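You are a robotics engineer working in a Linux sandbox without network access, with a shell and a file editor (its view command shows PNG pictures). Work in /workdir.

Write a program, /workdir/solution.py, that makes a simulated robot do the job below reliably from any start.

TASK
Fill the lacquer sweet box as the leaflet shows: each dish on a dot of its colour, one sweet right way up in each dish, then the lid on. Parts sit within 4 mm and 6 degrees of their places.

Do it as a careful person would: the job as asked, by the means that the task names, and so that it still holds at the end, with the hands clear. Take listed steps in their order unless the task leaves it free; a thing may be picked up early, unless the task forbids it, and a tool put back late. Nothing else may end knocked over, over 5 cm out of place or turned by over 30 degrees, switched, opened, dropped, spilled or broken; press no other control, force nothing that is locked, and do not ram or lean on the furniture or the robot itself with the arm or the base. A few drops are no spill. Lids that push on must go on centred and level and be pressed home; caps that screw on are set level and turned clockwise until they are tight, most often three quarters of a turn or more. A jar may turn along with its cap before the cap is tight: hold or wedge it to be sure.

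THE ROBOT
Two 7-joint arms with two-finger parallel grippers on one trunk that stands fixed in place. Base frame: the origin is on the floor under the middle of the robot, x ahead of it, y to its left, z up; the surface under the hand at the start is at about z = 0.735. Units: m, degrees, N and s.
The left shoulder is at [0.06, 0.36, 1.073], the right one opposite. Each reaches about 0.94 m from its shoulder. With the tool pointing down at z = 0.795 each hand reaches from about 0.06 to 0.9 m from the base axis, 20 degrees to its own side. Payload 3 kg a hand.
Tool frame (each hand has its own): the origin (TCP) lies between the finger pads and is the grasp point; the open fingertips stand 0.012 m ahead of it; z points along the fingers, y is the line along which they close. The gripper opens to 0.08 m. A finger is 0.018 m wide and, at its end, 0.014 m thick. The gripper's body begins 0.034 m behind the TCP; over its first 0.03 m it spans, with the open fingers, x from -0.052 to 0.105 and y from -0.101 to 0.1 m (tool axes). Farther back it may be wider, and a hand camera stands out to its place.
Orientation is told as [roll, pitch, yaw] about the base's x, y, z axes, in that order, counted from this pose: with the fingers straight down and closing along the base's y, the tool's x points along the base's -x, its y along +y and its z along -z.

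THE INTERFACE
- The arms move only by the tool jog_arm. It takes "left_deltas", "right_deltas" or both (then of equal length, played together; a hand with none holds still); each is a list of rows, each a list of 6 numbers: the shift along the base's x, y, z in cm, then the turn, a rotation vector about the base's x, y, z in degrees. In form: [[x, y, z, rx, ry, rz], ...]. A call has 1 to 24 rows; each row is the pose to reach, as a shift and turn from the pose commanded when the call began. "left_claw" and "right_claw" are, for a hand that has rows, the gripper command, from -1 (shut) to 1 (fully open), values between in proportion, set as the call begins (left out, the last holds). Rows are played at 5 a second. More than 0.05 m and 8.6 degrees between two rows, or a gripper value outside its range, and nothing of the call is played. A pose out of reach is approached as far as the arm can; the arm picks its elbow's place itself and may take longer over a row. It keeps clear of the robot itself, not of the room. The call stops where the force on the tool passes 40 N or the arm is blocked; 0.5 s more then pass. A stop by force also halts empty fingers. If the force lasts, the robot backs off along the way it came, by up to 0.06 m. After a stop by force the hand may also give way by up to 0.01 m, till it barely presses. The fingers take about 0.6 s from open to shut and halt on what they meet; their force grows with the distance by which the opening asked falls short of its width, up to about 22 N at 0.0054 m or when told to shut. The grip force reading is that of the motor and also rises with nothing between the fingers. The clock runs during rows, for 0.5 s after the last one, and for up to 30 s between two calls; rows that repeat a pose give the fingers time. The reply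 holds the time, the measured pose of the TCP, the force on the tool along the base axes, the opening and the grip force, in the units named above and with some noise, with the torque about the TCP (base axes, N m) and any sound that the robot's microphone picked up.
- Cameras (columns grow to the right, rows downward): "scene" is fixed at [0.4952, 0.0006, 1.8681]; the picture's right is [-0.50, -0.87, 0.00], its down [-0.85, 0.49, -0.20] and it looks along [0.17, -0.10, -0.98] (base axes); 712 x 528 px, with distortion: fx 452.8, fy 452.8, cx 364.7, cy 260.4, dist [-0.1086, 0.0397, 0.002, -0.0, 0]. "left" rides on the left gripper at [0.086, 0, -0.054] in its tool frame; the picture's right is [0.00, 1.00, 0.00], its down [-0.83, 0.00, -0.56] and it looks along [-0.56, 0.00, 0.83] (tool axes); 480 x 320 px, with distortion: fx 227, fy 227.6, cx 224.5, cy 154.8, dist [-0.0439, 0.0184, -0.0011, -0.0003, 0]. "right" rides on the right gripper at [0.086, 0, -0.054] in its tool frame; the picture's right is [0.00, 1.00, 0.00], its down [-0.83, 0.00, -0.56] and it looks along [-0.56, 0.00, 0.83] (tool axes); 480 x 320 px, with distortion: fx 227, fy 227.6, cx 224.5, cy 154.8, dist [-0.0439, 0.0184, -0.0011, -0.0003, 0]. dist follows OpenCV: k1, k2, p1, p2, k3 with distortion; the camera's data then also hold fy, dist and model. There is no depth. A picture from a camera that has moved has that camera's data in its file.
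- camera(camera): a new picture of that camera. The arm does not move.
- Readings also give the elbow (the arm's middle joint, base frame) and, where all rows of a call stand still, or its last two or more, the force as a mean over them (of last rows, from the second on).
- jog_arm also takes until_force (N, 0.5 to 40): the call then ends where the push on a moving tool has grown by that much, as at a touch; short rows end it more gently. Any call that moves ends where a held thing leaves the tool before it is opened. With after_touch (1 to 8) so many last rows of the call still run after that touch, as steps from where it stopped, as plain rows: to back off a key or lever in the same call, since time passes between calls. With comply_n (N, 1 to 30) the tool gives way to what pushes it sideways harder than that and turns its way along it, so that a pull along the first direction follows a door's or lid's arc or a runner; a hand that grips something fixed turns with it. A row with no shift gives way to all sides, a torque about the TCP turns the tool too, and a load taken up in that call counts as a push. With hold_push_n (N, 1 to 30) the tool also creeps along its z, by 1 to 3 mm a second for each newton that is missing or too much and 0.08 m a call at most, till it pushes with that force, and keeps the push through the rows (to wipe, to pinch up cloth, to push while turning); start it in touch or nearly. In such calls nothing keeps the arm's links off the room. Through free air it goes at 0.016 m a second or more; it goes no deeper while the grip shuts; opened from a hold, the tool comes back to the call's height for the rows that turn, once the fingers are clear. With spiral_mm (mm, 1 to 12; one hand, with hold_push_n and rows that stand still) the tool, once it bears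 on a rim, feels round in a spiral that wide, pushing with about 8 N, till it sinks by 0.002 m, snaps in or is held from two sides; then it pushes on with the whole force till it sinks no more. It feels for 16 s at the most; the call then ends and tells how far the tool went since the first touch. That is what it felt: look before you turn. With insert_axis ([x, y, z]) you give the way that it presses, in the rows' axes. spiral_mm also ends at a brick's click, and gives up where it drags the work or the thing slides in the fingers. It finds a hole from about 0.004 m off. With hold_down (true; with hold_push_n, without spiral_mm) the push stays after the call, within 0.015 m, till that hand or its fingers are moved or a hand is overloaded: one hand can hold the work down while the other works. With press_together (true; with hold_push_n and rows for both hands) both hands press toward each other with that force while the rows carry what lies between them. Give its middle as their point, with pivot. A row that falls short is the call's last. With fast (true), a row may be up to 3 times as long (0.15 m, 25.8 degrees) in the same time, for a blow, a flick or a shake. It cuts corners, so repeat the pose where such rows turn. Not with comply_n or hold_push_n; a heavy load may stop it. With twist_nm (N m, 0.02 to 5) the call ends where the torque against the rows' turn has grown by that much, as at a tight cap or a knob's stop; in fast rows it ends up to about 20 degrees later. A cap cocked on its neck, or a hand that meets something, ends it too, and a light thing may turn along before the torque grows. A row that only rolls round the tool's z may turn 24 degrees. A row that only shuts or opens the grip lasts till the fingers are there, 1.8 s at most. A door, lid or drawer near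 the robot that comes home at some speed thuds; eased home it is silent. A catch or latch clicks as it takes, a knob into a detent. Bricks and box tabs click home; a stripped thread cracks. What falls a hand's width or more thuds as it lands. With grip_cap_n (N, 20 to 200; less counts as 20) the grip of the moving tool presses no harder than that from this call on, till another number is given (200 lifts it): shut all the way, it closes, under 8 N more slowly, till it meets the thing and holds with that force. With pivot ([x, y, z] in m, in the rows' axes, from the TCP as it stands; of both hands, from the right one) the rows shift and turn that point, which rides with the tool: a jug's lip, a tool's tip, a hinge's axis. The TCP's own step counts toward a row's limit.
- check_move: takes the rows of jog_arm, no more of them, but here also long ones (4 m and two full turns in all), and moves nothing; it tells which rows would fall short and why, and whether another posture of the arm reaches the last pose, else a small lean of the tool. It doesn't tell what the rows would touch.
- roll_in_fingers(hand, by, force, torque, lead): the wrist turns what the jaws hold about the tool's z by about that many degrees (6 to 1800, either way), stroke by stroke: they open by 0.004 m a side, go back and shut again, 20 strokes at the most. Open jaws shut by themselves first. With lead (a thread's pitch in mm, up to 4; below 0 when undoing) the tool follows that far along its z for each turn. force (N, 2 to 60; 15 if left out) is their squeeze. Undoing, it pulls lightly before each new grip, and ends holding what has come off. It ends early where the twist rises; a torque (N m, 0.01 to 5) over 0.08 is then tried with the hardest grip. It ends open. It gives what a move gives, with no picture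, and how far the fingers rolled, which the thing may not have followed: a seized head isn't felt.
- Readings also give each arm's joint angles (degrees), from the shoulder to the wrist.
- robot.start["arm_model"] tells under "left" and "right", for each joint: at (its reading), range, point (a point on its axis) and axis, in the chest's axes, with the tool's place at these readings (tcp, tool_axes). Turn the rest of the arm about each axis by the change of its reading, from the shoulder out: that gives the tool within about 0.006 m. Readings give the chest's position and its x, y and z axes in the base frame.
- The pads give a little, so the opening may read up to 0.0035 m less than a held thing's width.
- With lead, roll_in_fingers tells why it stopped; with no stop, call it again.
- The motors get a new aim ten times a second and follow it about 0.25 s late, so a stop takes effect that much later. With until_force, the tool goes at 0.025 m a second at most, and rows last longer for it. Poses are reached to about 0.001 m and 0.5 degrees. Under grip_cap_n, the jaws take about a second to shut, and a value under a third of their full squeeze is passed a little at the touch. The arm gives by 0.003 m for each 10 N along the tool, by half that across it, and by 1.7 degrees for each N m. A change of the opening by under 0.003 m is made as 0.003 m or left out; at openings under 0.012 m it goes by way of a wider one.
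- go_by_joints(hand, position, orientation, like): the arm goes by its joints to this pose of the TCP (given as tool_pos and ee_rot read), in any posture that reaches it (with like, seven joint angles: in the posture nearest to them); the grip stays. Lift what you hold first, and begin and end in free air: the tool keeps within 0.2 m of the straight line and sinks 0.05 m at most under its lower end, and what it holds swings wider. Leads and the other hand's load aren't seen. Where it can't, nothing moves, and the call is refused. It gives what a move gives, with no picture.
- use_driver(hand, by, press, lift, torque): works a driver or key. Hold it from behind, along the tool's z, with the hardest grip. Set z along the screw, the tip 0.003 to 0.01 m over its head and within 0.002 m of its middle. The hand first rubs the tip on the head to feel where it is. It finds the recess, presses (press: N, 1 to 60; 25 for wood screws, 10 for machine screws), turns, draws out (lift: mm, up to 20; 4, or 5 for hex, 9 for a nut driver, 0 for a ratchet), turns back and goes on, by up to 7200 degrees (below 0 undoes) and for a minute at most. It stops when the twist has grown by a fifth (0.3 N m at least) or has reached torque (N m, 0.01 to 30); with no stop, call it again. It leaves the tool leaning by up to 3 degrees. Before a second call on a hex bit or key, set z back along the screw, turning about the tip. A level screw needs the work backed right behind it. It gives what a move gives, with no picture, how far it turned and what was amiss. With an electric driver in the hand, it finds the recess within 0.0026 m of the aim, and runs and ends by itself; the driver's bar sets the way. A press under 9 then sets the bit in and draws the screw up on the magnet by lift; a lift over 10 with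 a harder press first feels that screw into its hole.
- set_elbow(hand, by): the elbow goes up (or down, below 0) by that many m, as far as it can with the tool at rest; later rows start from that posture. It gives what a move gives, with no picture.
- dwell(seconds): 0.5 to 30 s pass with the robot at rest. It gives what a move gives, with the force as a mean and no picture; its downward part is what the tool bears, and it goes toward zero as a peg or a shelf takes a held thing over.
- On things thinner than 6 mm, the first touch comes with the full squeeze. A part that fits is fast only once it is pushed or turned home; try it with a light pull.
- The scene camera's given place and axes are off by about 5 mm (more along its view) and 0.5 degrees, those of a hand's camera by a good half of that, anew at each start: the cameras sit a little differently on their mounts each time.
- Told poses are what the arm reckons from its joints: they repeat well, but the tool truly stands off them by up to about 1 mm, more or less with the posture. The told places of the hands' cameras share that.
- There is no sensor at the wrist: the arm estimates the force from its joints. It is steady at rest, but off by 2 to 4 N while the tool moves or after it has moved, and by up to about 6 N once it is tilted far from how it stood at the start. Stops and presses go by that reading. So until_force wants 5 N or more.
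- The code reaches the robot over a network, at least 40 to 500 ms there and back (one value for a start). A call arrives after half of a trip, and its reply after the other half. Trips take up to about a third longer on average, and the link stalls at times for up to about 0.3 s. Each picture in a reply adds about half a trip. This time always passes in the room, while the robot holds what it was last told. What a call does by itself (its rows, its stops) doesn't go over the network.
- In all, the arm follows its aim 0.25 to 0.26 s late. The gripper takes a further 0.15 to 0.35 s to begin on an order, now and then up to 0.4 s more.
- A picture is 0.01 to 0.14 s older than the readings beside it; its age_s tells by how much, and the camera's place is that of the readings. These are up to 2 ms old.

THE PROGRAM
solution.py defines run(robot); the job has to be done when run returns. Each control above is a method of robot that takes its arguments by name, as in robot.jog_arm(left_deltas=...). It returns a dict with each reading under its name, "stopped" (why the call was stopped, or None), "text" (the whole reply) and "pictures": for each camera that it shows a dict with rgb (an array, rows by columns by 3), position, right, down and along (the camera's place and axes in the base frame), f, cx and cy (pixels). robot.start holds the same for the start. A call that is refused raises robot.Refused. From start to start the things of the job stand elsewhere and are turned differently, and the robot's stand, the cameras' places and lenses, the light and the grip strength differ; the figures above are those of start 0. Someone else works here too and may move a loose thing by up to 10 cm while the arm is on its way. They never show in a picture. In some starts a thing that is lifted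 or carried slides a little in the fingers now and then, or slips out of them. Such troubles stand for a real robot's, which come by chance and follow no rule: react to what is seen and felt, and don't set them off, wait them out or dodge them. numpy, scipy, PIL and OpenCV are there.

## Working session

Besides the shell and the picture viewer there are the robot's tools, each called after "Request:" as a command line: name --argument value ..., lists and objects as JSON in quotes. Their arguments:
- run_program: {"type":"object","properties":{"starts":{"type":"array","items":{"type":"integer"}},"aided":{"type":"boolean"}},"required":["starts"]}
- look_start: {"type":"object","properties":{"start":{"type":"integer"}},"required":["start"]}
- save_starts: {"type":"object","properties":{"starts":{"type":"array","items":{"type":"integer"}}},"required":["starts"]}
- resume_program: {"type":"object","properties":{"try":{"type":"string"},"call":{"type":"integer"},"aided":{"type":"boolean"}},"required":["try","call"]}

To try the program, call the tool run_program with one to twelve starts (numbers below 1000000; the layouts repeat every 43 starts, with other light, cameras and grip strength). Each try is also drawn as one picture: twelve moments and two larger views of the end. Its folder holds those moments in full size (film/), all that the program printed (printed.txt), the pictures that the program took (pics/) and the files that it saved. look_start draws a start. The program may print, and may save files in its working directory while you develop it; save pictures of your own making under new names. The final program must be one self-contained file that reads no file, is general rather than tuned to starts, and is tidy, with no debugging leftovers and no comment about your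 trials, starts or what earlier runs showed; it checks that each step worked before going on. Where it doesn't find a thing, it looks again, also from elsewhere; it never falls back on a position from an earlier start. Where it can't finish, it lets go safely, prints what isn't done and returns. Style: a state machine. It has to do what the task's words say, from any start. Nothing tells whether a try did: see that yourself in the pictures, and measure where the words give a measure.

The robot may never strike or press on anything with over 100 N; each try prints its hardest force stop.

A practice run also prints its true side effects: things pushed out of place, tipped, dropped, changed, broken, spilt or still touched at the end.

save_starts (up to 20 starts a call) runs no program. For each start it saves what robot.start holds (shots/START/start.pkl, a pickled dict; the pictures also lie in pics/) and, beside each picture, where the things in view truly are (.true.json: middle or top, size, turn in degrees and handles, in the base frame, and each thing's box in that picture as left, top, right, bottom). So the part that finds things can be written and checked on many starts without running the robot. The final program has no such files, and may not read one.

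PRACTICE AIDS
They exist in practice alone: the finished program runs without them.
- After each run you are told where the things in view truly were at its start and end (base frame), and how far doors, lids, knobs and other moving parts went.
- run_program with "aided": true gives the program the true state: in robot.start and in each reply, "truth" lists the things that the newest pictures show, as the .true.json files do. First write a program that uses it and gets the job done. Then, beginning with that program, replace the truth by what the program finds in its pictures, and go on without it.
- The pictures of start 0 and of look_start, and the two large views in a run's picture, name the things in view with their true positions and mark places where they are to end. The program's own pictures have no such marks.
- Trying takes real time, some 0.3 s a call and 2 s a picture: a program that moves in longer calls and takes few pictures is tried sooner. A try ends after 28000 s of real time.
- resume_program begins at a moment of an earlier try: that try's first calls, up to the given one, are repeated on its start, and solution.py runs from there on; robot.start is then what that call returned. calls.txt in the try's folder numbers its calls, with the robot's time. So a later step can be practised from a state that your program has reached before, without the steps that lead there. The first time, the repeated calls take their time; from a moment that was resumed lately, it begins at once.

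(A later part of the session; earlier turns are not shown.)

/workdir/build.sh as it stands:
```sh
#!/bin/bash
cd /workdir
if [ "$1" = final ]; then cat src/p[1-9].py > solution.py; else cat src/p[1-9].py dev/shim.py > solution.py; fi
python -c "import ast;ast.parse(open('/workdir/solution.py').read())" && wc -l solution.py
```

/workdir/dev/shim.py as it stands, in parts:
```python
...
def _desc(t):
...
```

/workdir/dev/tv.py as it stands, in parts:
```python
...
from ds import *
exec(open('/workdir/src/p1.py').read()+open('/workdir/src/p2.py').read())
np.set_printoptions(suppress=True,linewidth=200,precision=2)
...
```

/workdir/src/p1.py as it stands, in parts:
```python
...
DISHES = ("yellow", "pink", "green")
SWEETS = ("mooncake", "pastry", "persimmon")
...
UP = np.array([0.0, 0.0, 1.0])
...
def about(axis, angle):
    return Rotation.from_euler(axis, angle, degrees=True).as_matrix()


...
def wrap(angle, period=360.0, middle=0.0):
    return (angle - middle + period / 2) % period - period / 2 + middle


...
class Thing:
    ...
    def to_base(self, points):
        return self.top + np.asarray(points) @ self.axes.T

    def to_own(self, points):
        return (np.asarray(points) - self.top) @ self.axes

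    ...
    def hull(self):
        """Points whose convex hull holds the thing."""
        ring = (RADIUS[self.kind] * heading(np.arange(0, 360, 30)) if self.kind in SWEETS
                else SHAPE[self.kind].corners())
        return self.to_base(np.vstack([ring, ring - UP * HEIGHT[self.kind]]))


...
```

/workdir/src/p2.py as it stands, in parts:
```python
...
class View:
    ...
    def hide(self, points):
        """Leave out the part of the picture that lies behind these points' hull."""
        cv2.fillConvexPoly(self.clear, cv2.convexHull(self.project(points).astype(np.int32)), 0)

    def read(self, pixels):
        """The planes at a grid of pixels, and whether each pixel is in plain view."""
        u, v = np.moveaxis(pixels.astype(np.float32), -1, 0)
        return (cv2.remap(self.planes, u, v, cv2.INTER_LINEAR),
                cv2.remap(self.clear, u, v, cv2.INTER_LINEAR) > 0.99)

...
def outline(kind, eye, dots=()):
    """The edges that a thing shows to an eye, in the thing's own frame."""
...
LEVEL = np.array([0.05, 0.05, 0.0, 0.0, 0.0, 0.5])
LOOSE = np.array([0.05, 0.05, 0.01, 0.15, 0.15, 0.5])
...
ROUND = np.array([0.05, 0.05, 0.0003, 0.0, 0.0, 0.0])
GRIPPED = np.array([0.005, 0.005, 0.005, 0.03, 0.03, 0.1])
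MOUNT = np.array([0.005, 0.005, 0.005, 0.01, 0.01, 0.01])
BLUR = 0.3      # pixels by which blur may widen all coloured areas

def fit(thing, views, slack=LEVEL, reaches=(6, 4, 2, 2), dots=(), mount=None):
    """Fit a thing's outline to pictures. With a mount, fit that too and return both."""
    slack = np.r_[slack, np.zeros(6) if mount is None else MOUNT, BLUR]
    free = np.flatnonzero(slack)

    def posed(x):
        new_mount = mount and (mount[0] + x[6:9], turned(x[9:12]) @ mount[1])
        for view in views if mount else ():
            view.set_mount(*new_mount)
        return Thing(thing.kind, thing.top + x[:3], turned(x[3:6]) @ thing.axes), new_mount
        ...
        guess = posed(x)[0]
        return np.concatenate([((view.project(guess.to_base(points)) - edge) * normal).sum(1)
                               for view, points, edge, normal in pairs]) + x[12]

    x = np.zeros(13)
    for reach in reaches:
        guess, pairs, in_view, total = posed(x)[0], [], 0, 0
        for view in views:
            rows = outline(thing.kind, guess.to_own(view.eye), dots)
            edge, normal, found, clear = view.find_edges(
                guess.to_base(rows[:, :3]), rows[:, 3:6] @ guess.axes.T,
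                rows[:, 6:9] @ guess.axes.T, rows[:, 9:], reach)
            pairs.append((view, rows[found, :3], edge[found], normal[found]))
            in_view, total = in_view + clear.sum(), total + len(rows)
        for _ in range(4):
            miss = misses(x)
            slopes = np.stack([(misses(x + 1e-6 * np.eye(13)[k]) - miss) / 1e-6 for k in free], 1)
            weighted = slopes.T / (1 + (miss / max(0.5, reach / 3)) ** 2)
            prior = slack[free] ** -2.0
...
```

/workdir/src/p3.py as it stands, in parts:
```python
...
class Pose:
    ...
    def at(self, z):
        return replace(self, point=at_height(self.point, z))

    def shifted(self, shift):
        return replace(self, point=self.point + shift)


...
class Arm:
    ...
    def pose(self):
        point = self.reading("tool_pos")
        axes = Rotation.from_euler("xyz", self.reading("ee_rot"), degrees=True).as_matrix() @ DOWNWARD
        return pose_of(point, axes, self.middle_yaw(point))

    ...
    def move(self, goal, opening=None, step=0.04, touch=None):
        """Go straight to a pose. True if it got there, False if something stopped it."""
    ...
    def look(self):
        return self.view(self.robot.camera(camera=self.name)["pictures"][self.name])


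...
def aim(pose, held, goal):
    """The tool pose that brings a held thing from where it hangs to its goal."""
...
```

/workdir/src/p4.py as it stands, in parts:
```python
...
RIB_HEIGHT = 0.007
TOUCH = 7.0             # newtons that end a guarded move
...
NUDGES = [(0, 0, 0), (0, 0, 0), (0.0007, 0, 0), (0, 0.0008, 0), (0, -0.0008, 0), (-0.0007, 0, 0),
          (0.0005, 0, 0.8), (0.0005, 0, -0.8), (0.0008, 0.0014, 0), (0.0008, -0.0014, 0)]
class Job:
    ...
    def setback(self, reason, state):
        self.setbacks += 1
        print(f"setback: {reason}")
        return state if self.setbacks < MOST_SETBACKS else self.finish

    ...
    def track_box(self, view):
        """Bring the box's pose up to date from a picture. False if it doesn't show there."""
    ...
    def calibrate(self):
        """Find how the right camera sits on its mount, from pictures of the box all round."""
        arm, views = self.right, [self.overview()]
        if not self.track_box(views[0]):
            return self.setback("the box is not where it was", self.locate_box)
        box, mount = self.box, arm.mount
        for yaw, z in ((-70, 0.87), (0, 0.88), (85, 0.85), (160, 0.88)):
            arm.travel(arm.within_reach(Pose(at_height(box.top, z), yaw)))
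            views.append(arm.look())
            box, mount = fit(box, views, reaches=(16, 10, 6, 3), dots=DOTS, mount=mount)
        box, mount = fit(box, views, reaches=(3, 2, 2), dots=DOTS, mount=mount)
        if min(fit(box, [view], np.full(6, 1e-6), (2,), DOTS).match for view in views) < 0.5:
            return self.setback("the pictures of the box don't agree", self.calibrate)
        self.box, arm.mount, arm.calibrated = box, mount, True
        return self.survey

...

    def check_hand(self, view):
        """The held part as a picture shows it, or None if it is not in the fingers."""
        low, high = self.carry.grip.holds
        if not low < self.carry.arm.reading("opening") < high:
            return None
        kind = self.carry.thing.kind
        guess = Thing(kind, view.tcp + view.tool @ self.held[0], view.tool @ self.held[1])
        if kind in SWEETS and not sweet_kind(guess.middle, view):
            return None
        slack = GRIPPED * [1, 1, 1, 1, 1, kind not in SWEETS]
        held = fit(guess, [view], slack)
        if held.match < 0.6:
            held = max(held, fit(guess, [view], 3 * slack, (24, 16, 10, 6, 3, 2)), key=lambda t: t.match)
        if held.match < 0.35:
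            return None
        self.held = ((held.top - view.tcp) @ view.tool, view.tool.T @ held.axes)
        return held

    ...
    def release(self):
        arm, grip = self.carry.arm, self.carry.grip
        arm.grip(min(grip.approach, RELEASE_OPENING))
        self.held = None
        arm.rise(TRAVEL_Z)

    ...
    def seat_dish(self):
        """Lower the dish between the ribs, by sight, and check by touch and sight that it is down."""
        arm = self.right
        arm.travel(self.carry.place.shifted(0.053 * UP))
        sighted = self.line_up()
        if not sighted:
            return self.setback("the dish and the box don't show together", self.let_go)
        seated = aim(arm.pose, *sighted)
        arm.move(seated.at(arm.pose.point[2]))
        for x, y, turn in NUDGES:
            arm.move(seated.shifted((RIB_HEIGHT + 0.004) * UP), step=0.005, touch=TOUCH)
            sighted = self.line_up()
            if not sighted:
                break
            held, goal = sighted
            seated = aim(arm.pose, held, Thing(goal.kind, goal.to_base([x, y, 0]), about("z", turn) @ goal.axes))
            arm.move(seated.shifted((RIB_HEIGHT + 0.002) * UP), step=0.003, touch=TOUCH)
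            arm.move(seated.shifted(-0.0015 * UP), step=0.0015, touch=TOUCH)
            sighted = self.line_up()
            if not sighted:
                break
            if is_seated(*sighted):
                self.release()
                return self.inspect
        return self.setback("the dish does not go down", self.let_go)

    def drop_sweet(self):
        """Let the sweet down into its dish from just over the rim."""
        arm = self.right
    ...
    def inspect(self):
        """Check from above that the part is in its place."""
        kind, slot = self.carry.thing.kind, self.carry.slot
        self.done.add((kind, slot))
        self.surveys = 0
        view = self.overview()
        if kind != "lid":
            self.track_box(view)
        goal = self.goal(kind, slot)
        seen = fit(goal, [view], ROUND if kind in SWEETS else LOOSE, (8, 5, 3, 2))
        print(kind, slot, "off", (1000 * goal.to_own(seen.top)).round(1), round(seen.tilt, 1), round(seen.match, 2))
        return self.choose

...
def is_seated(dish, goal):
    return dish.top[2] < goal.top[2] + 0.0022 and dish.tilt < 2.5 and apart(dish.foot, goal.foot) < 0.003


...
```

View /tmp/a.png

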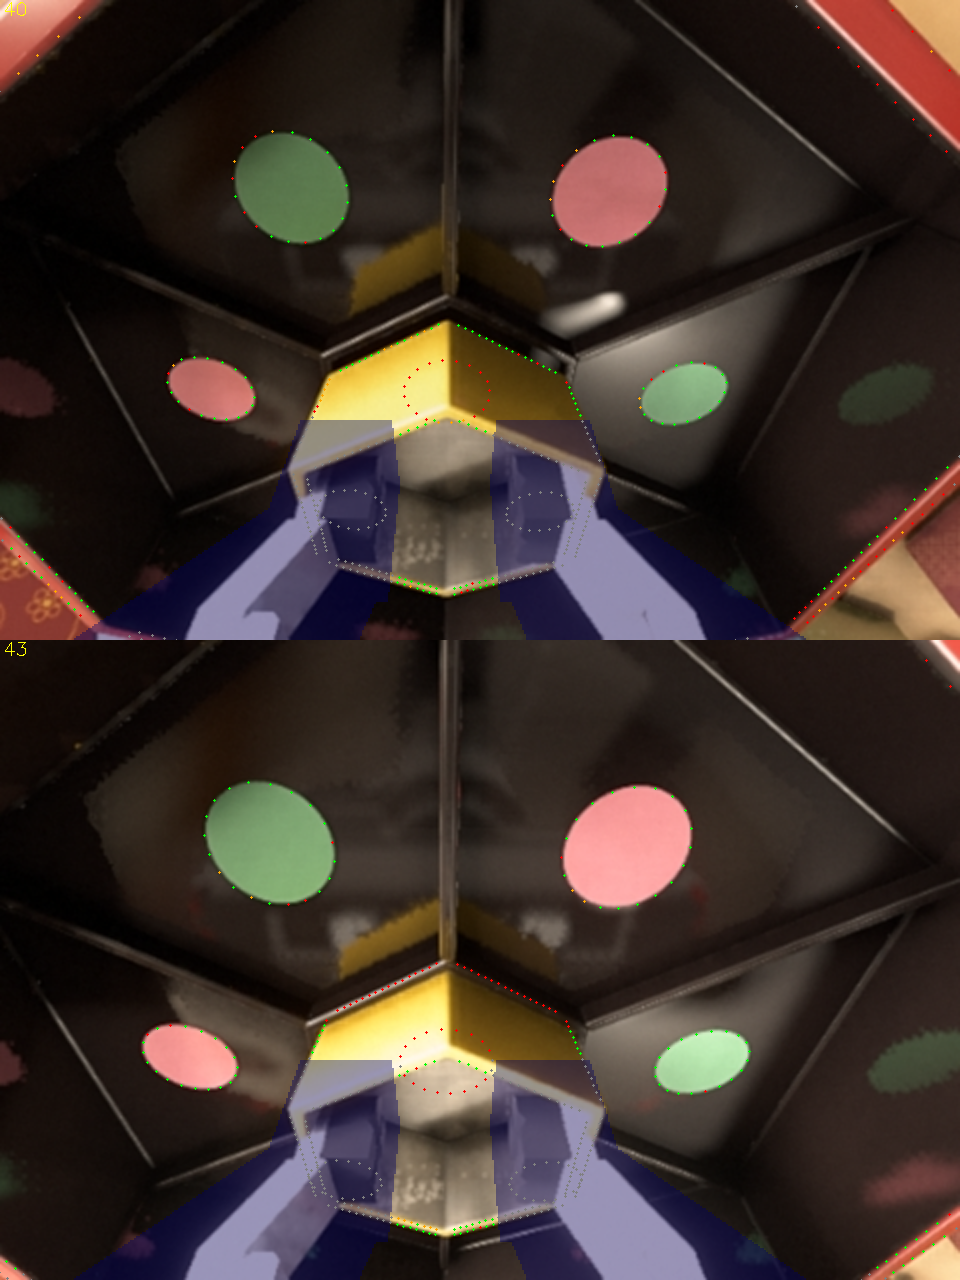

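```bash
cd /workdir && python - <<'EOF'
s=open('src/p2.py').read()
s=s.replace('''def fit(thing, views, slack=LEVEL, reaches=(6, 4, 2, 2), dots=(), mount=None):
    """Fit a thing's outline to pictures. With a mount, fit that too and return both."""''',
'''def fit(thing, views, slack=LEVEL, reaches=(6, 4, 2, 2), dots=(), mount=None, depth=1.0):
    """Fit a thing's outline, down to a depth under its top, to pictures.

    With a mount, fit the camera's mount too and return both.
    """''')
s=s.replace('''            rows = outline(thing.kind, guess.to_own(view.eye), dots)
''','''            rows = outline(thing.kind, guess.to_own(view.eye), dots)
            rows = rows[rows[:, 2] > -depth]
''')
s=s.replace("MOUNT = np","FIXED = np.zeros(6)\nMOUNT = np")
open('src/p2.py','w').write(s)
s=open('src/p4.py').read()
s=s.replace("np.full(6, 1e-6)","FIXED")
a=s.index("        seated = aim(arm.pose, *sighted)\n        arm.move(seated.at(arm.pose.point[2]))\n        for x, y, turn in NUDGES"); b=s.index('        return self.setback("the dish does not go down"')
s=s[:a]+'''        seated = aim(arm.pose, *sighted)
        arm.move(seated.at(arm.pose.point[2]))
        for x, y, turn in NUDGES:
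            arm.move(seated.shifted((RIB_HEIGHT + 0.003) * UP), step=0.005, touch=TOUCH)
            view = arm.look()
            held = self.in_hand(view)
            print("rim", fit(held, [view], FIXED, (3,), depth=0.003).match)
            view.hide(held.hull())
            self.track_box(view)
            goal = self.goal(held.kind, self.carry.slot)
            seated = aim(arm.pose, held, Thing(goal.kind, goal.to_base([x, y, 0]), about("z", turn) @ goal.axes))
            arm.move(seated.shifted((RIB_HEIGHT + 0.002) * UP), step=0.003, touch=TOUCH)
            arm.move(seated.shifted(-0.0015 * UP), step=0.0015, touch=TOUCH)
            view = arm.look()
            held = self.in_hand(view)
            rim = fit(held, [view], FIXED, (3,), depth=0.003).match
            print("INSERT", held.kind, (1000 * goal.to_own(held.foot) + [0, 0, 28]).round(1), round(wrap(held.yaw - goal.yaw, 60), 1), "rim", rim)
            if is_seated(held, goal) and rim > 0.5:
                self.release()
                return self.inspect
'''+s[b:]
s=s.replace('''    def check_hand(self, view):''','''    def in_hand(self, view):
        """The held part, as it was last seen to sit in the fingers."""
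        return Thing(self.carry.thing.kind, view.tcp + view.tool @ self.held[0], view.tool @ self.held[1])

    def check_hand(self, view):''')
s=s.replace('''        kind = self.carry.thing.kind
        guess = Thing(kind, view.tcp + view.tool @ self.held[0], view.tool @ self.held[1])
''','''        guess = self.in_hand(view)
        kind = guess.kind
''')
s=s.replace('''        seen = fit(goal, [view], ROUND if kind in SWEETS else LOOSE, (8, 5, 3, 2))
''','''        seen = fit(goal, [view], ROUND if kind in SWEETS else LOOSE, (8, 5, 3, 2), depth=0.003 if kind in DISHES else 1.0)
        print("INSPECT", _desc(seen))
''')
open('src/p4.py','w').write(s)
EOF
./build.sh
```

```text
1346 solution.py
```

Request:
run_program --starts '[1,4,17,25]' --aided true

```text
start 1: the program ran to its end; ended at 199 s after 112 calls; force stops 0; side effects: sb dish3 is still touched; picture: runs/012_start1/film.png
truly, at the start (base frame, m): pink fan dish middle [0.756, 0.242, 0.761], turned -90.0 degrees; mooncake middle [0.522, -0.324, 0.759], turned -90.0 degrees; green fan dish middle [0.756, 0.054, 0.761], turned -12.0 degrees; white pastry middle [0.456, -0.273, 0.754], turned 85.0 degrees; pink fan dish middle [0.651, 0.1, 0.761], turned -90.0 degrees; mooncake middle [0.531, -0.591, 0.755], turned -178.0 degrees; green fan dish middle [0.651, 0.242, 0.761], turned -90.0 degrees; white pastry middle [0.483, -0.108, 0.759], turned 132.0 degrees; pink fan dish middle [0.552, 0.3, 0.761], turned -114.0 degrees; mooncake middle [0.459, -0.183, 0.755], turned 113.0 degrees; green fan dish middle [0.553, 0.121, 0.761], turned -87.0 degrees; white pastry middle [0.451, -0.442, 0.753], turned -104.0 degrees; yellow six-sided dish middle [0.518, -0.025, 0.761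], turned -90.0 degrees; dried persimmon middle [0.522, -0.251, 0.757], turned -90.0 degrees; lacquer lid middle [0.692, -0.435, 0.768], turned -90.0 degrees; sweet box board middle [0.64, -0.13, 0.741], turned -90.0 degrees
truly, at the end (base frame, m): pink fan dish middle [0.756, 0.242, 0.761], turned -90.0 degrees; mooncake middle [0.522, -0.324, 0.759], turned -90.0 degrees; green fan dish middle [0.756, 0.054, 0.761], turned -12.0 degrees; white pastry middle [0.456, -0.273, 0.754], turned 85.0 degrees; pink fan dish middle [0.399, -0.49, 0.969], turned 180.0 degrees; mooncake middle [0.531, -0.591, 0.755], turned -177.0 degrees; green fan dish middle [0.651, 0.242, 0.761], turned -90.0 degrees; white pastry middle [0.483, -0.108, 0.759], turned 132.0 degrees; pink fan dish middle [0.552, 0.3, 0.761], turned -114.0 degrees; mooncake middle [0.459, -0.183, 0.755], turned 113.0 degrees; green fan dish middle [0.553, 0.121, 0.761], turned -87.0 degrees; white pastry middle [0.451, -0.442, 0.753], turned -104.0 degrees; yellow six-sided dish middle [0.686, -0.131, 0.767], turned -89.0 degrees; dried persimmon middle [0.522, -0.251, 0.757], turned -90.0 degrees; lacquer lid middle [0.692, -0.435, 0.768], turned -90.0 degrees; nine-dot tile middle [0.398, 0.56, 0.74], turned 0.0 degrees
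calls 112 clock 198.5 cpu 17 109:the dish does not go down ['not done: 3 x pink', 'not done: 3 x green', 'not done: 3 x mooncake', 'not done: 3 x pastry', 'not done: 1 x persimmon', 'not done: 1 x lid']

start 4: the program ran to its end; ended at 158 s after 117 calls; force stops 0; side effects: sb dish3 is still touched; picture: runs/012_start4/film.png
truly, at the start (base frame, m): pink fan dish middle [0.856, 0.142, 0.761], turned -90.0 degrees; mooncake middle [0.64, -0.434, 0.759], turned -117.0 degrees; green fan dish middle [0.856, 0.0, 0.761], turned -90.0 degrees; white pastry middle [0.622, -0.205, 0.759], turned -90.0 degrees; pink fan dish middle [0.751, 0.0, 0.761], turned -90.0 degrees; mooncake middle [0.628, -0.611, 0.759], turned -15.0 degrees; green fan dish middle [0.751, 0.142, 0.761], turned -90.0 degrees; white pastry middle [0.623, -0.51, 0.759], turned -45.0 degrees; pink fan dish middle [0.633, 0.142, 0.761], turned -157.0 degrees; mooncake middle [0.579, -0.281, 0.759], turned -145.0 degrees; green fan dish middle [0.646, 0.0, 0.761], turned -90.0 degrees; white pastry middle [0.554, -0.605, 0.753], turned -114.0 degrees; yellow six-sided dish middle [0.618, -0.125, 0.761], turned -90.0 degrees; dried persimmon middle [0.648, -0.362, 0.757], turned 179.0 degrees; lacquer lid middle [0.792, -0.535, 0.768], turned -90.0 degrees; sweet box board middle [0.74, -0.23, 0.741], turned -90.0 degrees
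truly, at the end (base frame, m): pink fan dish middle [0.856, 0.142, 0.761], turned -90.0 degrees; mooncake middle [0.64, -0.434, 0.759], turned -117.0 degrees; green fan dish middle [0.856, 0.0, 0.761], turned -90.0 degrees; white pastry middle [0.622, -0.205, 0.759], turned -90.0 degrees; pink fan dish middle [0.399, -0.49, 0.97], turned 180.0 degrees; mooncake middle [0.628, -0.611, 0.759], turned -15.0 degrees; green fan dish middle [0.751, 0.142, 0.761], turned -90.0 degrees; white pastry middle [0.623, -0.51, 0.759], turned -45.0 degrees; pink fan dish middle [0.632, 0.142, 0.761], turned -157.0 degrees; mooncake middle [0.579, -0.281, 0.759], turned -145.0 degrees; green fan dish middle [0.646, 0.0, 0.761], turned -90.0 degrees; white pastry middle [0.554, -0.605, 0.753], turned -114.0 degrees; yellow six-sided dish middle [0.786, -0.232, 0.767], turned -89.0 degrees; dried persimmon middle [0.648, -0.362, 0.757], turned 179.0 degrees; lacquer lid middle [0.792, -0.535, 0.768], turned -90.0 degrees; nine-dot tile middle [0.498, 0.46, 0.74], turned 0.0 degrees
calls 117 clock 157.9 cpu 16 114:the dish does not go down ['not done: 3 x pink', 'not done: 3 x green', 'not done: 3 x mooncake', 'not done: 3 x pastry', 'not done: 1 x persimmon', 'not done: 1 x lid']

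start 17: the program ran to its end; ended at 167 s after 117 calls; force stops 0; side effects: sb dish5 is still touched; picture: runs/012_start17/film.png
truly, at the start (base frame, m): pink fan dish middle [0.756, 0.092, 0.761], turned -90.0 degrees; mooncake middle [0.522, -0.474, 0.759], turned -90.0 degrees; green fan dish middle [0.756, -0.05, 0.761], turned -90.0 degrees; white pastry middle [0.461, -0.06, 0.755], turned -97.0 degrees; pink fan dish middle [0.651, -0.05, 0.761], turned -90.0 degrees; mooncake middle [0.544, -0.775, 0.747], turned -4.0 degrees; green fan dish middle [0.651, 0.092, 0.761], turned -90.0 degrees; white pastry middle [0.534, -0.314, 0.759], turned -128.0 degrees; pink fan dish middle [0.546, 0.092, 0.761], turned -90.0 degrees; mooncake middle [0.483, -0.405, 0.759], turned 160.0 degrees; green fan dish middle [0.546, -0.05, 0.761], turned -90.0 degrees; white pastry middle [0.522, -0.62, 0.759], turned -90.0 degrees; yellow six-sided dish middle [0.5, -0.173, 0.761], turned 159.0 degrees; dried persimmon middle [0.454, -0.479, 0.751], turned -130.0 degrees; lacquer lid middle [0.692, -0.585, 0.768], turned -90.0 degrees; sweet box board middle [0.64, -0.28, 0.741], turned -90.0 degrees
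truly, at the end (base frame, m): pink fan dish middle [0.756, 0.092, 0.761], turned -90.0 degrees; mooncake middle [0.522, -0.474, 0.759], turned -90.0 degrees; green fan dish middle [0.756, -0.05, 0.761], turned -90.0 degrees; white pastry middle [0.46, -0.06, 0.755], turned -97.0 degrees; pink fan dish middle [0.651, -0.05, 0.761], turned -90.0 degrees; mooncake middle [0.544, -0.775, 0.747], turned -4.0 degrees; green fan dish middle [0.651, 0.092, 0.761], turned -90.0 degrees; white pastry middle [0.534, -0.314, 0.759], turned -128.0 degrees; pink fan dish middle [0.399, -0.49, 0.97], turned -180.0 degrees; mooncake middle [0.483, -0.405, 0.759], turned 160.0 degrees; green fan dish middle [0.546, -0.05, 0.761], turned -90.0 degrees; white pastry middle [0.522, -0.62, 0.759], turned -90.0 degrees; yellow six-sided dish middle [0.685, -0.279, 0.767], turned 153.0 degrees; dried persimmon middle [0.454, -0.479, 0.751], turned -130.0 degrees; lacquer lid middle [0.692, -0.585, 0.768], turned -90.0 degrees; nine-dot tile middle [0.398, 0.41, 0.74], turned 0.0 degrees
calls 117 clock 166.8 cpu 17 114:the dish does not go down ['not done: 3 x pink', 'not done: 3 x green', 'not done: 3 x mooncake', 'not done: 3 x pastry', 'not done: 1 x persimmon', 'not done: 1 x lid']

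start 25: the program ran to its end; ended at 230 s after 138 calls; force stops 0; side effects: sb dish5 is still touched; picture: runs/012_start25/film.png
truly, at the start (base frame, m): pink fan dish middle [0.756, 0.142, 0.761], turned -90.0 degrees; mooncake middle [0.5, -0.432, 0.759], turned -56.0 degrees; green fan dish middle [0.756, 0.0, 0.761], turned -90.0 degrees; white pastry middle [0.522, -0.205, 0.759], turned -90.0 degrees; pink fan dish middle [0.651, 0.0, 0.761], turned -90.0 degrees; mooncake middle [0.559, -0.561, 0.759], turned -90.0 degrees; green fan dish middle [0.651, 0.142, 0.761], turned -90.0 degrees; white pastry middle [0.456, -0.528, 0.754], turned 7.0 degrees; pink fan dish middle [0.548, 0.198, 0.761], turned -76.0 degrees; mooncake middle [0.522, -0.278, 0.759], turned -90.0 degrees; green fan dish middle [0.546, 0.0, 0.761], turned -90.0 degrees; white pastry middle [0.474, -0.723, 0.747], turned 89.0 degrees; yellow six-sided dish middle [0.518, -0.125, 0.761], turned -90.0 degrees; dried persimmon middle [0.522, -0.351, 0.757], turned -90.0 degrees; lacquer lid middle [0.709, -0.558, 0.768], turned 88.0 degrees; sweet box board middle [0.64, -0.23, 0.741], turned -90.0 degrees
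truly, at the end (base frame, m): pink fan dish middle [0.756, 0.142, 0.761], turned -90.0 degrees; mooncake middle [0.5, -0.432, 0.759], turned -56.0 degrees; green fan dish middle [0.756, 0.0, 0.761], turned -90.0 degrees; white pastry middle [0.522, -0.205, 0.759], turned -90.0 degrees; pink fan dish middle [0.638, -0.225, 0.767], turned -88.0 degrees; mooncake middle [0.559, -0.561, 0.759], turned -90.0 degrees; green fan dish middle [0.651, 0.142, 0.761], turned -90.0 degrees; white pastry middle [0.456, -0.528, 0.754], turned 7.0 degrees; pink fan dish middle [0.4, -0.49, 0.971], turned -180.0 degrees; mooncake middle [0.522, -0.278, 0.759], turned -90.0 degrees; green fan dish middle [0.546, 0.0, 0.761], turned -90.0 degrees; white pastry middle [0.474, -0.723, 0.747], turned 89.0 degrees; yellow six-sided dish middle [0.701, -0.224, 0.767], turned -88.0 degrees; dried persimmon middle [0.522, -0.351, 0.757], turned -90.0 degrees; lacquer lid middle [0.709, -0.558, 0.768], turned 88.0 degrees; one-bamboo tile middle [0.52, 0.46, 0.74], turned 0.0 degrees
calls 138 clock 230.0 cpu 17 135:the dish does not go down ['not done: 2 x pink', 'not done: 3 x green', 'not done: 3 x mooncake', 'not done: 3 x pastry', 'not done: 1 x persimmon', 'not done: 1 x lid']
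```

```bash
cd /workdir && awk '/== choose/{c++} c==2' runs/012_start17/out.txt | cut -c1-230 | head -70; grep -h -E "INSERT|INSPECT| off " runs/012_*/out.txt | cut -c1-200
```

```text
== choose (call 52)
   plan right spread pink [0.5457, 0.0931, 0.775] yaw -179.8 tilt 0.0 m 0.88 sh 1.00 | true [0.546, 0.092, 0.761] yaw -90.0 tilt 0 err [-0.3, 1.1, 0.0] -> slot 4 [0.632, -0.279, 0.781] pick [90.0, 0.0, 0.0] place [90.0, 0.0, 0.0] 
== approach (call 52)
53 t=94.7 r [0.5458, 0.0931, 0.8586] [0.1, 0.2, 90.5] F[1.7, -0.1, -0.9] o=0.0115 g=0.1
54 camera right
   sight pink [0.5449, 0.0932, 0.775] yaw -179.7 tilt 0.0 m 0.94 sh 1.00 | true [0.546, 0.092, 0.761] yaw -90.0 tilt 0 err [-1.1, 1.2, 0.0]
55 t=96.2 r [0.5452, 0.0924, 0.8083] [0.0, -0.2, 90.3] F[1.7, 0.7, -0.3] o=0.0115 g=0.1
56 camera right
   sight pink [0.5452, 0.0935, 0.775] yaw 179.9 tilt 0.0 m 0.97 sh 0.61 | true [0.546, 0.092, 0.761] yaw -90.0 tilt 0 err [-0.8, 1.5, 0.0]
== grasp (call 56)
57 t=97.8 r [0.5455, 0.0934, 0.7997] [0.0, -0.2, 89.8] F[0.9, 0.5, 0.3] o=0.0115 g=0.0
58 t=100.0 r [0.5448, 0.0941, 0.7738] [0.2, 0.2, 89.9] F[-0.6, -0.1, 1.4] o=0.0115 g=0.0
59 t=106.3 r [0.5448, 0.0941, 0.7738] [0.3, 0.2, 89.9] F[-0.3, 0.0, 1.6] o=0.0338 g=0.1
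60 t=108.0 r [0.545, 0.0935, 0.8445] [0.2, 0.2, 89.9] F[1.5, 0.7, -0.7] o=0.0338 g=0.0
61 camera right
   check_hand pink [0.5446, 0.0932, 0.8456] yaw 179.9 tilt 0.6 m 0.95 sh 0.50 | true [0.546, 0.092, 0.832] yaw -90.0 tilt 0 err [-1.3, 1.3, -0.4]
== seat_dish (call 61)
62 t=111.2 r [0.6314, -0.2788, 0.8336] [-0.2, 0.0, 90.2] F[1.1, -0.1, -0.8] o=0.0338 g=0.1
63 camera right
   check_hand pink [0.6312, -0.2795, 0.8351] yaw -179.9 tilt 1.1 m 0.80 sh 0.50 | true [0.632, -0.281, 0.821] yaw -90.0 tilt 0 err [-0.6, 1.6, 0.1]
   track_box True box [0.6972, -0.2781, 0.793] yaw 0.4 tilt 0.0 m 0.72 sh 0.32
64 t=112.6 r [0.6321, -0.2784, 0.8328] [-0.2, 0.0, 90.7] F[1.0, -1.1, -0.4] o=0.0338 g=0.0
65 t=115.2 r [0.6308, -0.2781, 0.7896] [-0.2, 0.0, 90.5] F[0.7, 1.2, -1.4] o=0.0338 g=0.0
66 camera right
rim 0.968421052631579
   track_box False box [0.6972, -0.2781, 0.793] yaw 0.4 tilt 0.0 m 0.72 sh 0.32
67 t=116.6 r [0.6315, -0.2773, 0.7894] [-0.2, 0.0, 90.6] F[-0.1, 0.5, -1.1] o=0.0338 g=0.1
68 t=118.7 r [0.6325, -0.2782, 0.784] [0.0, 0.0, 90.5] F[0.3, 0.3, 0.1] o=0.0335 g=0.2 STOP stopped in row 7 (right hand): the force on the tool changed by as much as was asked; the 
69 camera right
INSERT pink [-1.   0.1  4.5] 0.0 rim 0.9468085106382979
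70 t=120.2 r [0.6307, -0.278, 0.7893] [-0.2, 0.0, 90.6] F[-0.6, 0.2, -1.1] o=0.0338 g=0.1
71 camera right
rim 0.968421052631579
   track_box True box [0.6947, -0.278, 0.793] yaw 1.2 tilt 0.0 m 0.52 sh 0.21
72 t=121.5 r [0.6292, -0.2796, 0.789] [-0.2, 0.0, 90.9] F[1.8, 0.1, -0.8] o=0.0338 g=0.0
73 t=123.4 r [0.6298, -0.2788, 0.7846] [-0.1, 0.0, 91.0] F[2.3, -0.1, 1.8] o=0.0338 g=0.0 STOP stopped in row 6 (right hand): the force on the tool changed by as much as was asked; the 
74 camera right
INSERT pink [-0.8 -0.   5.1] -0.2 rim 0.9578947368421052
75 t=124.9 r [0.6281, -0.2788, 0.7899] [-0.3, 0.0, 91.5] F[0.9, -1.0, 0.0] o=0.0338 g=0.0
76 camera right
rim 0.9368421052631579
   track_box True box [0.6926, -0.2784, 0.793] yaw 1.5 tilt 0.0 m 0.53 sh 0.21
77 t=126.2 r [0.6261, -0.2801, 0.7886] [-0.2, -0.1, 91.4] F[1.7, 0.3, 0.2] o=0.0338 g=0.0
78 t=128.0 r [0.6262, -0.2798, 0.7852] [-0.3, 0.0, 91.4] F[1.0, -0.8, -1.5] o=0.0338 g=0.1 STOP stopped in row 5 (right hand): the force on the tool changed by as much as was asked; the 
79 camera right
INSERT pink [0.6 0.1 5.7] -0.2 rim 0.9578947368421052
80 t=129.3 r [0.6258, -0.2795, 0.7898] [-0.3, 0.0, 91.5] F[0.5, 0.5, -0.7] o=0.0338 g=0.0
81 camera right
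rim 0.9368421052631579
   track_box False box [0.6926, -0.2784, 0.793] yaw 1.5 tilt 0.0 m 0.53 sh 0.21
82 t=130.7 r [0.6263, -0.2808, 0.7883] [-0.3, 0.0, 91.5] F[0.4, 0.2, -0.1] o=0.0338 g=0.1
83 t=132.2 r [0.6268, -0.2799, 0.7869] [-0.2, 0.4, 91.6] F[1.0, 0.5, 1.3] o=0.0338 g=0.0 STOP stopped in row 4 (right hand): the force on the tool changed by as much as was asked; the 
84 camera right
INSERT pink [0.1 0.4 7.4] 0.0 rim 0.9789473684210527
85 t=133.5 r [0.6264, -0.2811, 0.7889] [-0.6, -0.3, 91.7] F[1.0, 0.5, 0.0] o=0.0338 g=0.1
86 camera right
rim 0.9578947368421052
   track_box True box [0.6902, -0.2785, 0.793] yaw 1.8 tilt 0.0 m 0.57 sh 0.21
87 t=134.8 r [0.6252, -0.2785, 0.7891] [0.8, 0.4, 92.1] F[2.6, 1.3, -0.2] o=0.0338 g=0.2
88 t=137.1 r [0.6258, -0.2789, 0.7831] [1.0, 0.5, 92.0] F[1.3, 1.7, 0.6] o=0.0338 g=0.1 STOP stopped in row 8 (right hand): the force on the tool changed by as much as was asked; the 
89 camera right
INSERT pink [-0.8 -0.9  3.6] 0.1 rim 0.9473684210526315
90 t=138.6 r [0.6242, -0.2797, 0.7886] [0.7, 0.5, 91.5] F[0.5, 1.3, 0.0] o=0.0338 g=0.1
91 camera right
rim 0.9789473684210527
   track_box True box [0.6888, -0.2784, 0.793] yaw 1.9 tilt 0.0 m 0.60 sh 0.20
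92 t=139.9 r [0.6242, -0.2796, 0.7891] [0.7, 0.5, 92.0] F[0.1, 1.3, 0.1] o=0.0338 g=0.0
93 t=141.8 r [0.6251, -0.2799, 0.7843] [0.8, 0.5, 92.0] F[1.8, 0.5, 1.3] o=0.0338 g=0.1 STOP stopped in row 6 (right hand): the force on the tool changed by as much as was asked; the 
94 camera right
INSERT pink [-1.6  0.1  4.8] 0.0 rim 0.9052631578947369
INSERT yellow [-0.5  0.4 -0.5] -0.1 rim 0.9166666666666666
INSPECT yellow [0.6974, -0.1306, 0.7832] yaw -60.1 tilt 0.2 m 0.99 sh 1.00 | true [0.698, -0.13, 0.767] yaw -90.0 tilt 0 err [-0.6, -0.6, 2.2]
yellow 0 off [ 0.1 -0.5  2.2] 0.2 0.99
INSERT pink [-0.5  0.3  3.9] 0.1 rim 0.9574468085106383
INSERT pink [-1.1  0.3  3.1] -0.1 rim 0.9468085106382979
INSERT pink [-0.3  0.2  2.9] -0.1 rim 0.9361702127659575
INSERT pink [-0.8  0.3  3.5] -0.1 rim 0.9148936170212766
INSERT pink [-0.9 -1.1  2.7] 0.2 rim 0.9361702127659575
INSERT pink [-0.8  0.   3.3] 0.2 rim 0.9468085106382979
INSERT pink [-0.5 -0.4  3.2] 0.7 rim 0.9468085106382979
INSERT pink [-0.5 -0.3  2.6] -0.8 rim 0.9468085106382979
INSERT pink [0.7 1.4 6.7] -0.1 rim 0.9148936170212766
INSERT pink [ 0.3 -1.4  3.8] 0.2 rim 0.851063829787234
INSERT yellow [ 0.5 -0.   6.9] -0.1 rim 0.918918918918919
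INSERT yellow [0.1 0.3 0.1] -0.1 rim 0.918918918918919
INSPECT yellow [0.6971, -0.2792, 0.7822] yaw -59.2 tilt 1.1 m 0.90 sh 1.00 | true [0.698, -0.28, 0.767] yaw 151.0 tilt 0 err [-0.7, 0.7, 1.2]
yellow 0 off [ 0.1 -0.3  1.2] 1.1 0.9
INSERT pink [-1.   0.1  4.5] 0.0 rim 0.9468085106382979
INSERT pink [-0.8 -0.   5.1] -0.2 rim 0.9578947368421052
INSERT pink [0.6 0.1 5.7] -0.2 rim 0.9578947368421052
INSERT pink [0.1 0.4 7.4] 0.0 rim 0.9789473684210527
INSERT pink [-0.8 -0.9  3.6] 0.1 rim 0.9473684210526315
INSERT pink [-1.6  0.1  4.8] 0.0 rim 0.9052631578947369
INSERT pink [-0.4 -0.5  4.3] 0.8 rim 0.9578947368421052
INSERT pink [ 0.5 -0.2  3.2] -0.5 rim 0.8829787234042553
INSERT pink [1.4 1.6 7.3] -0.1 rim 0.7578947368421053
INSERT pink [-0.5 -1.6  5.8] -0.2 rim 0.7473684210526316
INSERT yellow [-0.3  0.2 -0.3] 0.0 rim 0.8611111111111112
INSPECT yellow [0.6973, -0.2314, 0.7837] yaw -60.3 tilt 0.8 m 0.92 sh 1.00 | true [0.698, -0.231, 0.767] yaw -90.0 tilt 0 err [-0.6, -0.3, 2.7]
yellow 0 off [ 0.  -0.9  2.7] 0.8 0.92
INSERT pink [-1.1 -0.3  2.4] 0.2 rim 0.9560439560439561
INSERT pink [-0.7 -0.1  1.8] -0.2 rim 0.9560439560439561
INSPECT pink [0.6329, -0.2299, 0.782] yaw 180.0 tilt 0.3 m 0.95 sh 1.00 | true [0.633, -0.231, 0.767] yaw -90.0 tilt 0 err [-0.0, 1.1, 1.0]
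pink 4 off [-1.7 -0.5  1. ] 0.3 0.95
INSERT pink [-0.2 -0.6  5.3] -0.0 rim 0.9787234042553191
INSERT pink [-0.1 -0.1  5.4] 0.2 rim 0.9148936170212766
INSERT pink [1.2 0.4 6.5] -0.0 rim 0.9574468085106383
INSERT pink [-0.6  0.7  6.7] -0.0 rim 0.9042553191489362
INSERT pink [-0.6 -0.8  4.1] -0.0 rim 0.8723404255319149
INSERT pink [-1.1 -0.5  5.2] -0.0 rim 0.9468085106382979
INSERT pink [ 0.9 -0.2  4.1] 1.0 rim 0.9361702127659575
INSERT pink [ 0.4 -0.9  5.5] -0.6 rim 0.925531914893617
INSERT pink [0.9 1.4 6.5] -0.1 rim 0.9263157894736842
INSERT pink [ 1.1 -1.8  5. ] -0.0 rim 0.8829787234042553
INSERT yellow [ 0.3 -0.3  6.8] 0.1 rim 0.7435897435897436
INSERT yellow [-0.2  0.3  0. ] 0.2 rim 0.8717948717948718
INSPECT yellow [0.7968, -0.2308, 0.7853] yaw -60.2 tilt 0.1 m 0.73 sh 1.00 | true [0.798, -0.231, 0.767] yaw -90.0 tilt 0 err [-1.2, 0.2, 4.3]
yellow 0 off [-0.3 -1.4  4.3] 0.1 0.73
INSERT pink [-1.5 -0.4  3. ] 0.2 rim 0.8762886597938144
INSERT pink [-0.9 -0.1  4.2] -0.0 rim 0.845360824742268
INSERT pink [-0.7  0.2  5.1] -0.3 rim 0.9484536082474226
INSERT pink [-1.2 -0.2  3.8] -0.2 rim 0.9278350515463918
INSERT pink [-0.7 -0.   4.7] 0.3 rim 0.9072164948453608
INSERT pink [-1.8 -0.2  3.6] -0.1 rim 0.8350515463917526
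INSERT pink [ 0.1 -0.4  5. ] 1.0 rim 0.845360824742268
INSERT pink [-0.3 -0.5  3.8] -0.9 rim 0.8247422680412371
INSERT pink [0.5 0.8 5.5] 0.1 rim 0.8556701030927835
INSERT pink [ 0.2 -1.6  5. ] 0.2 rim 0.8144329896907216
```

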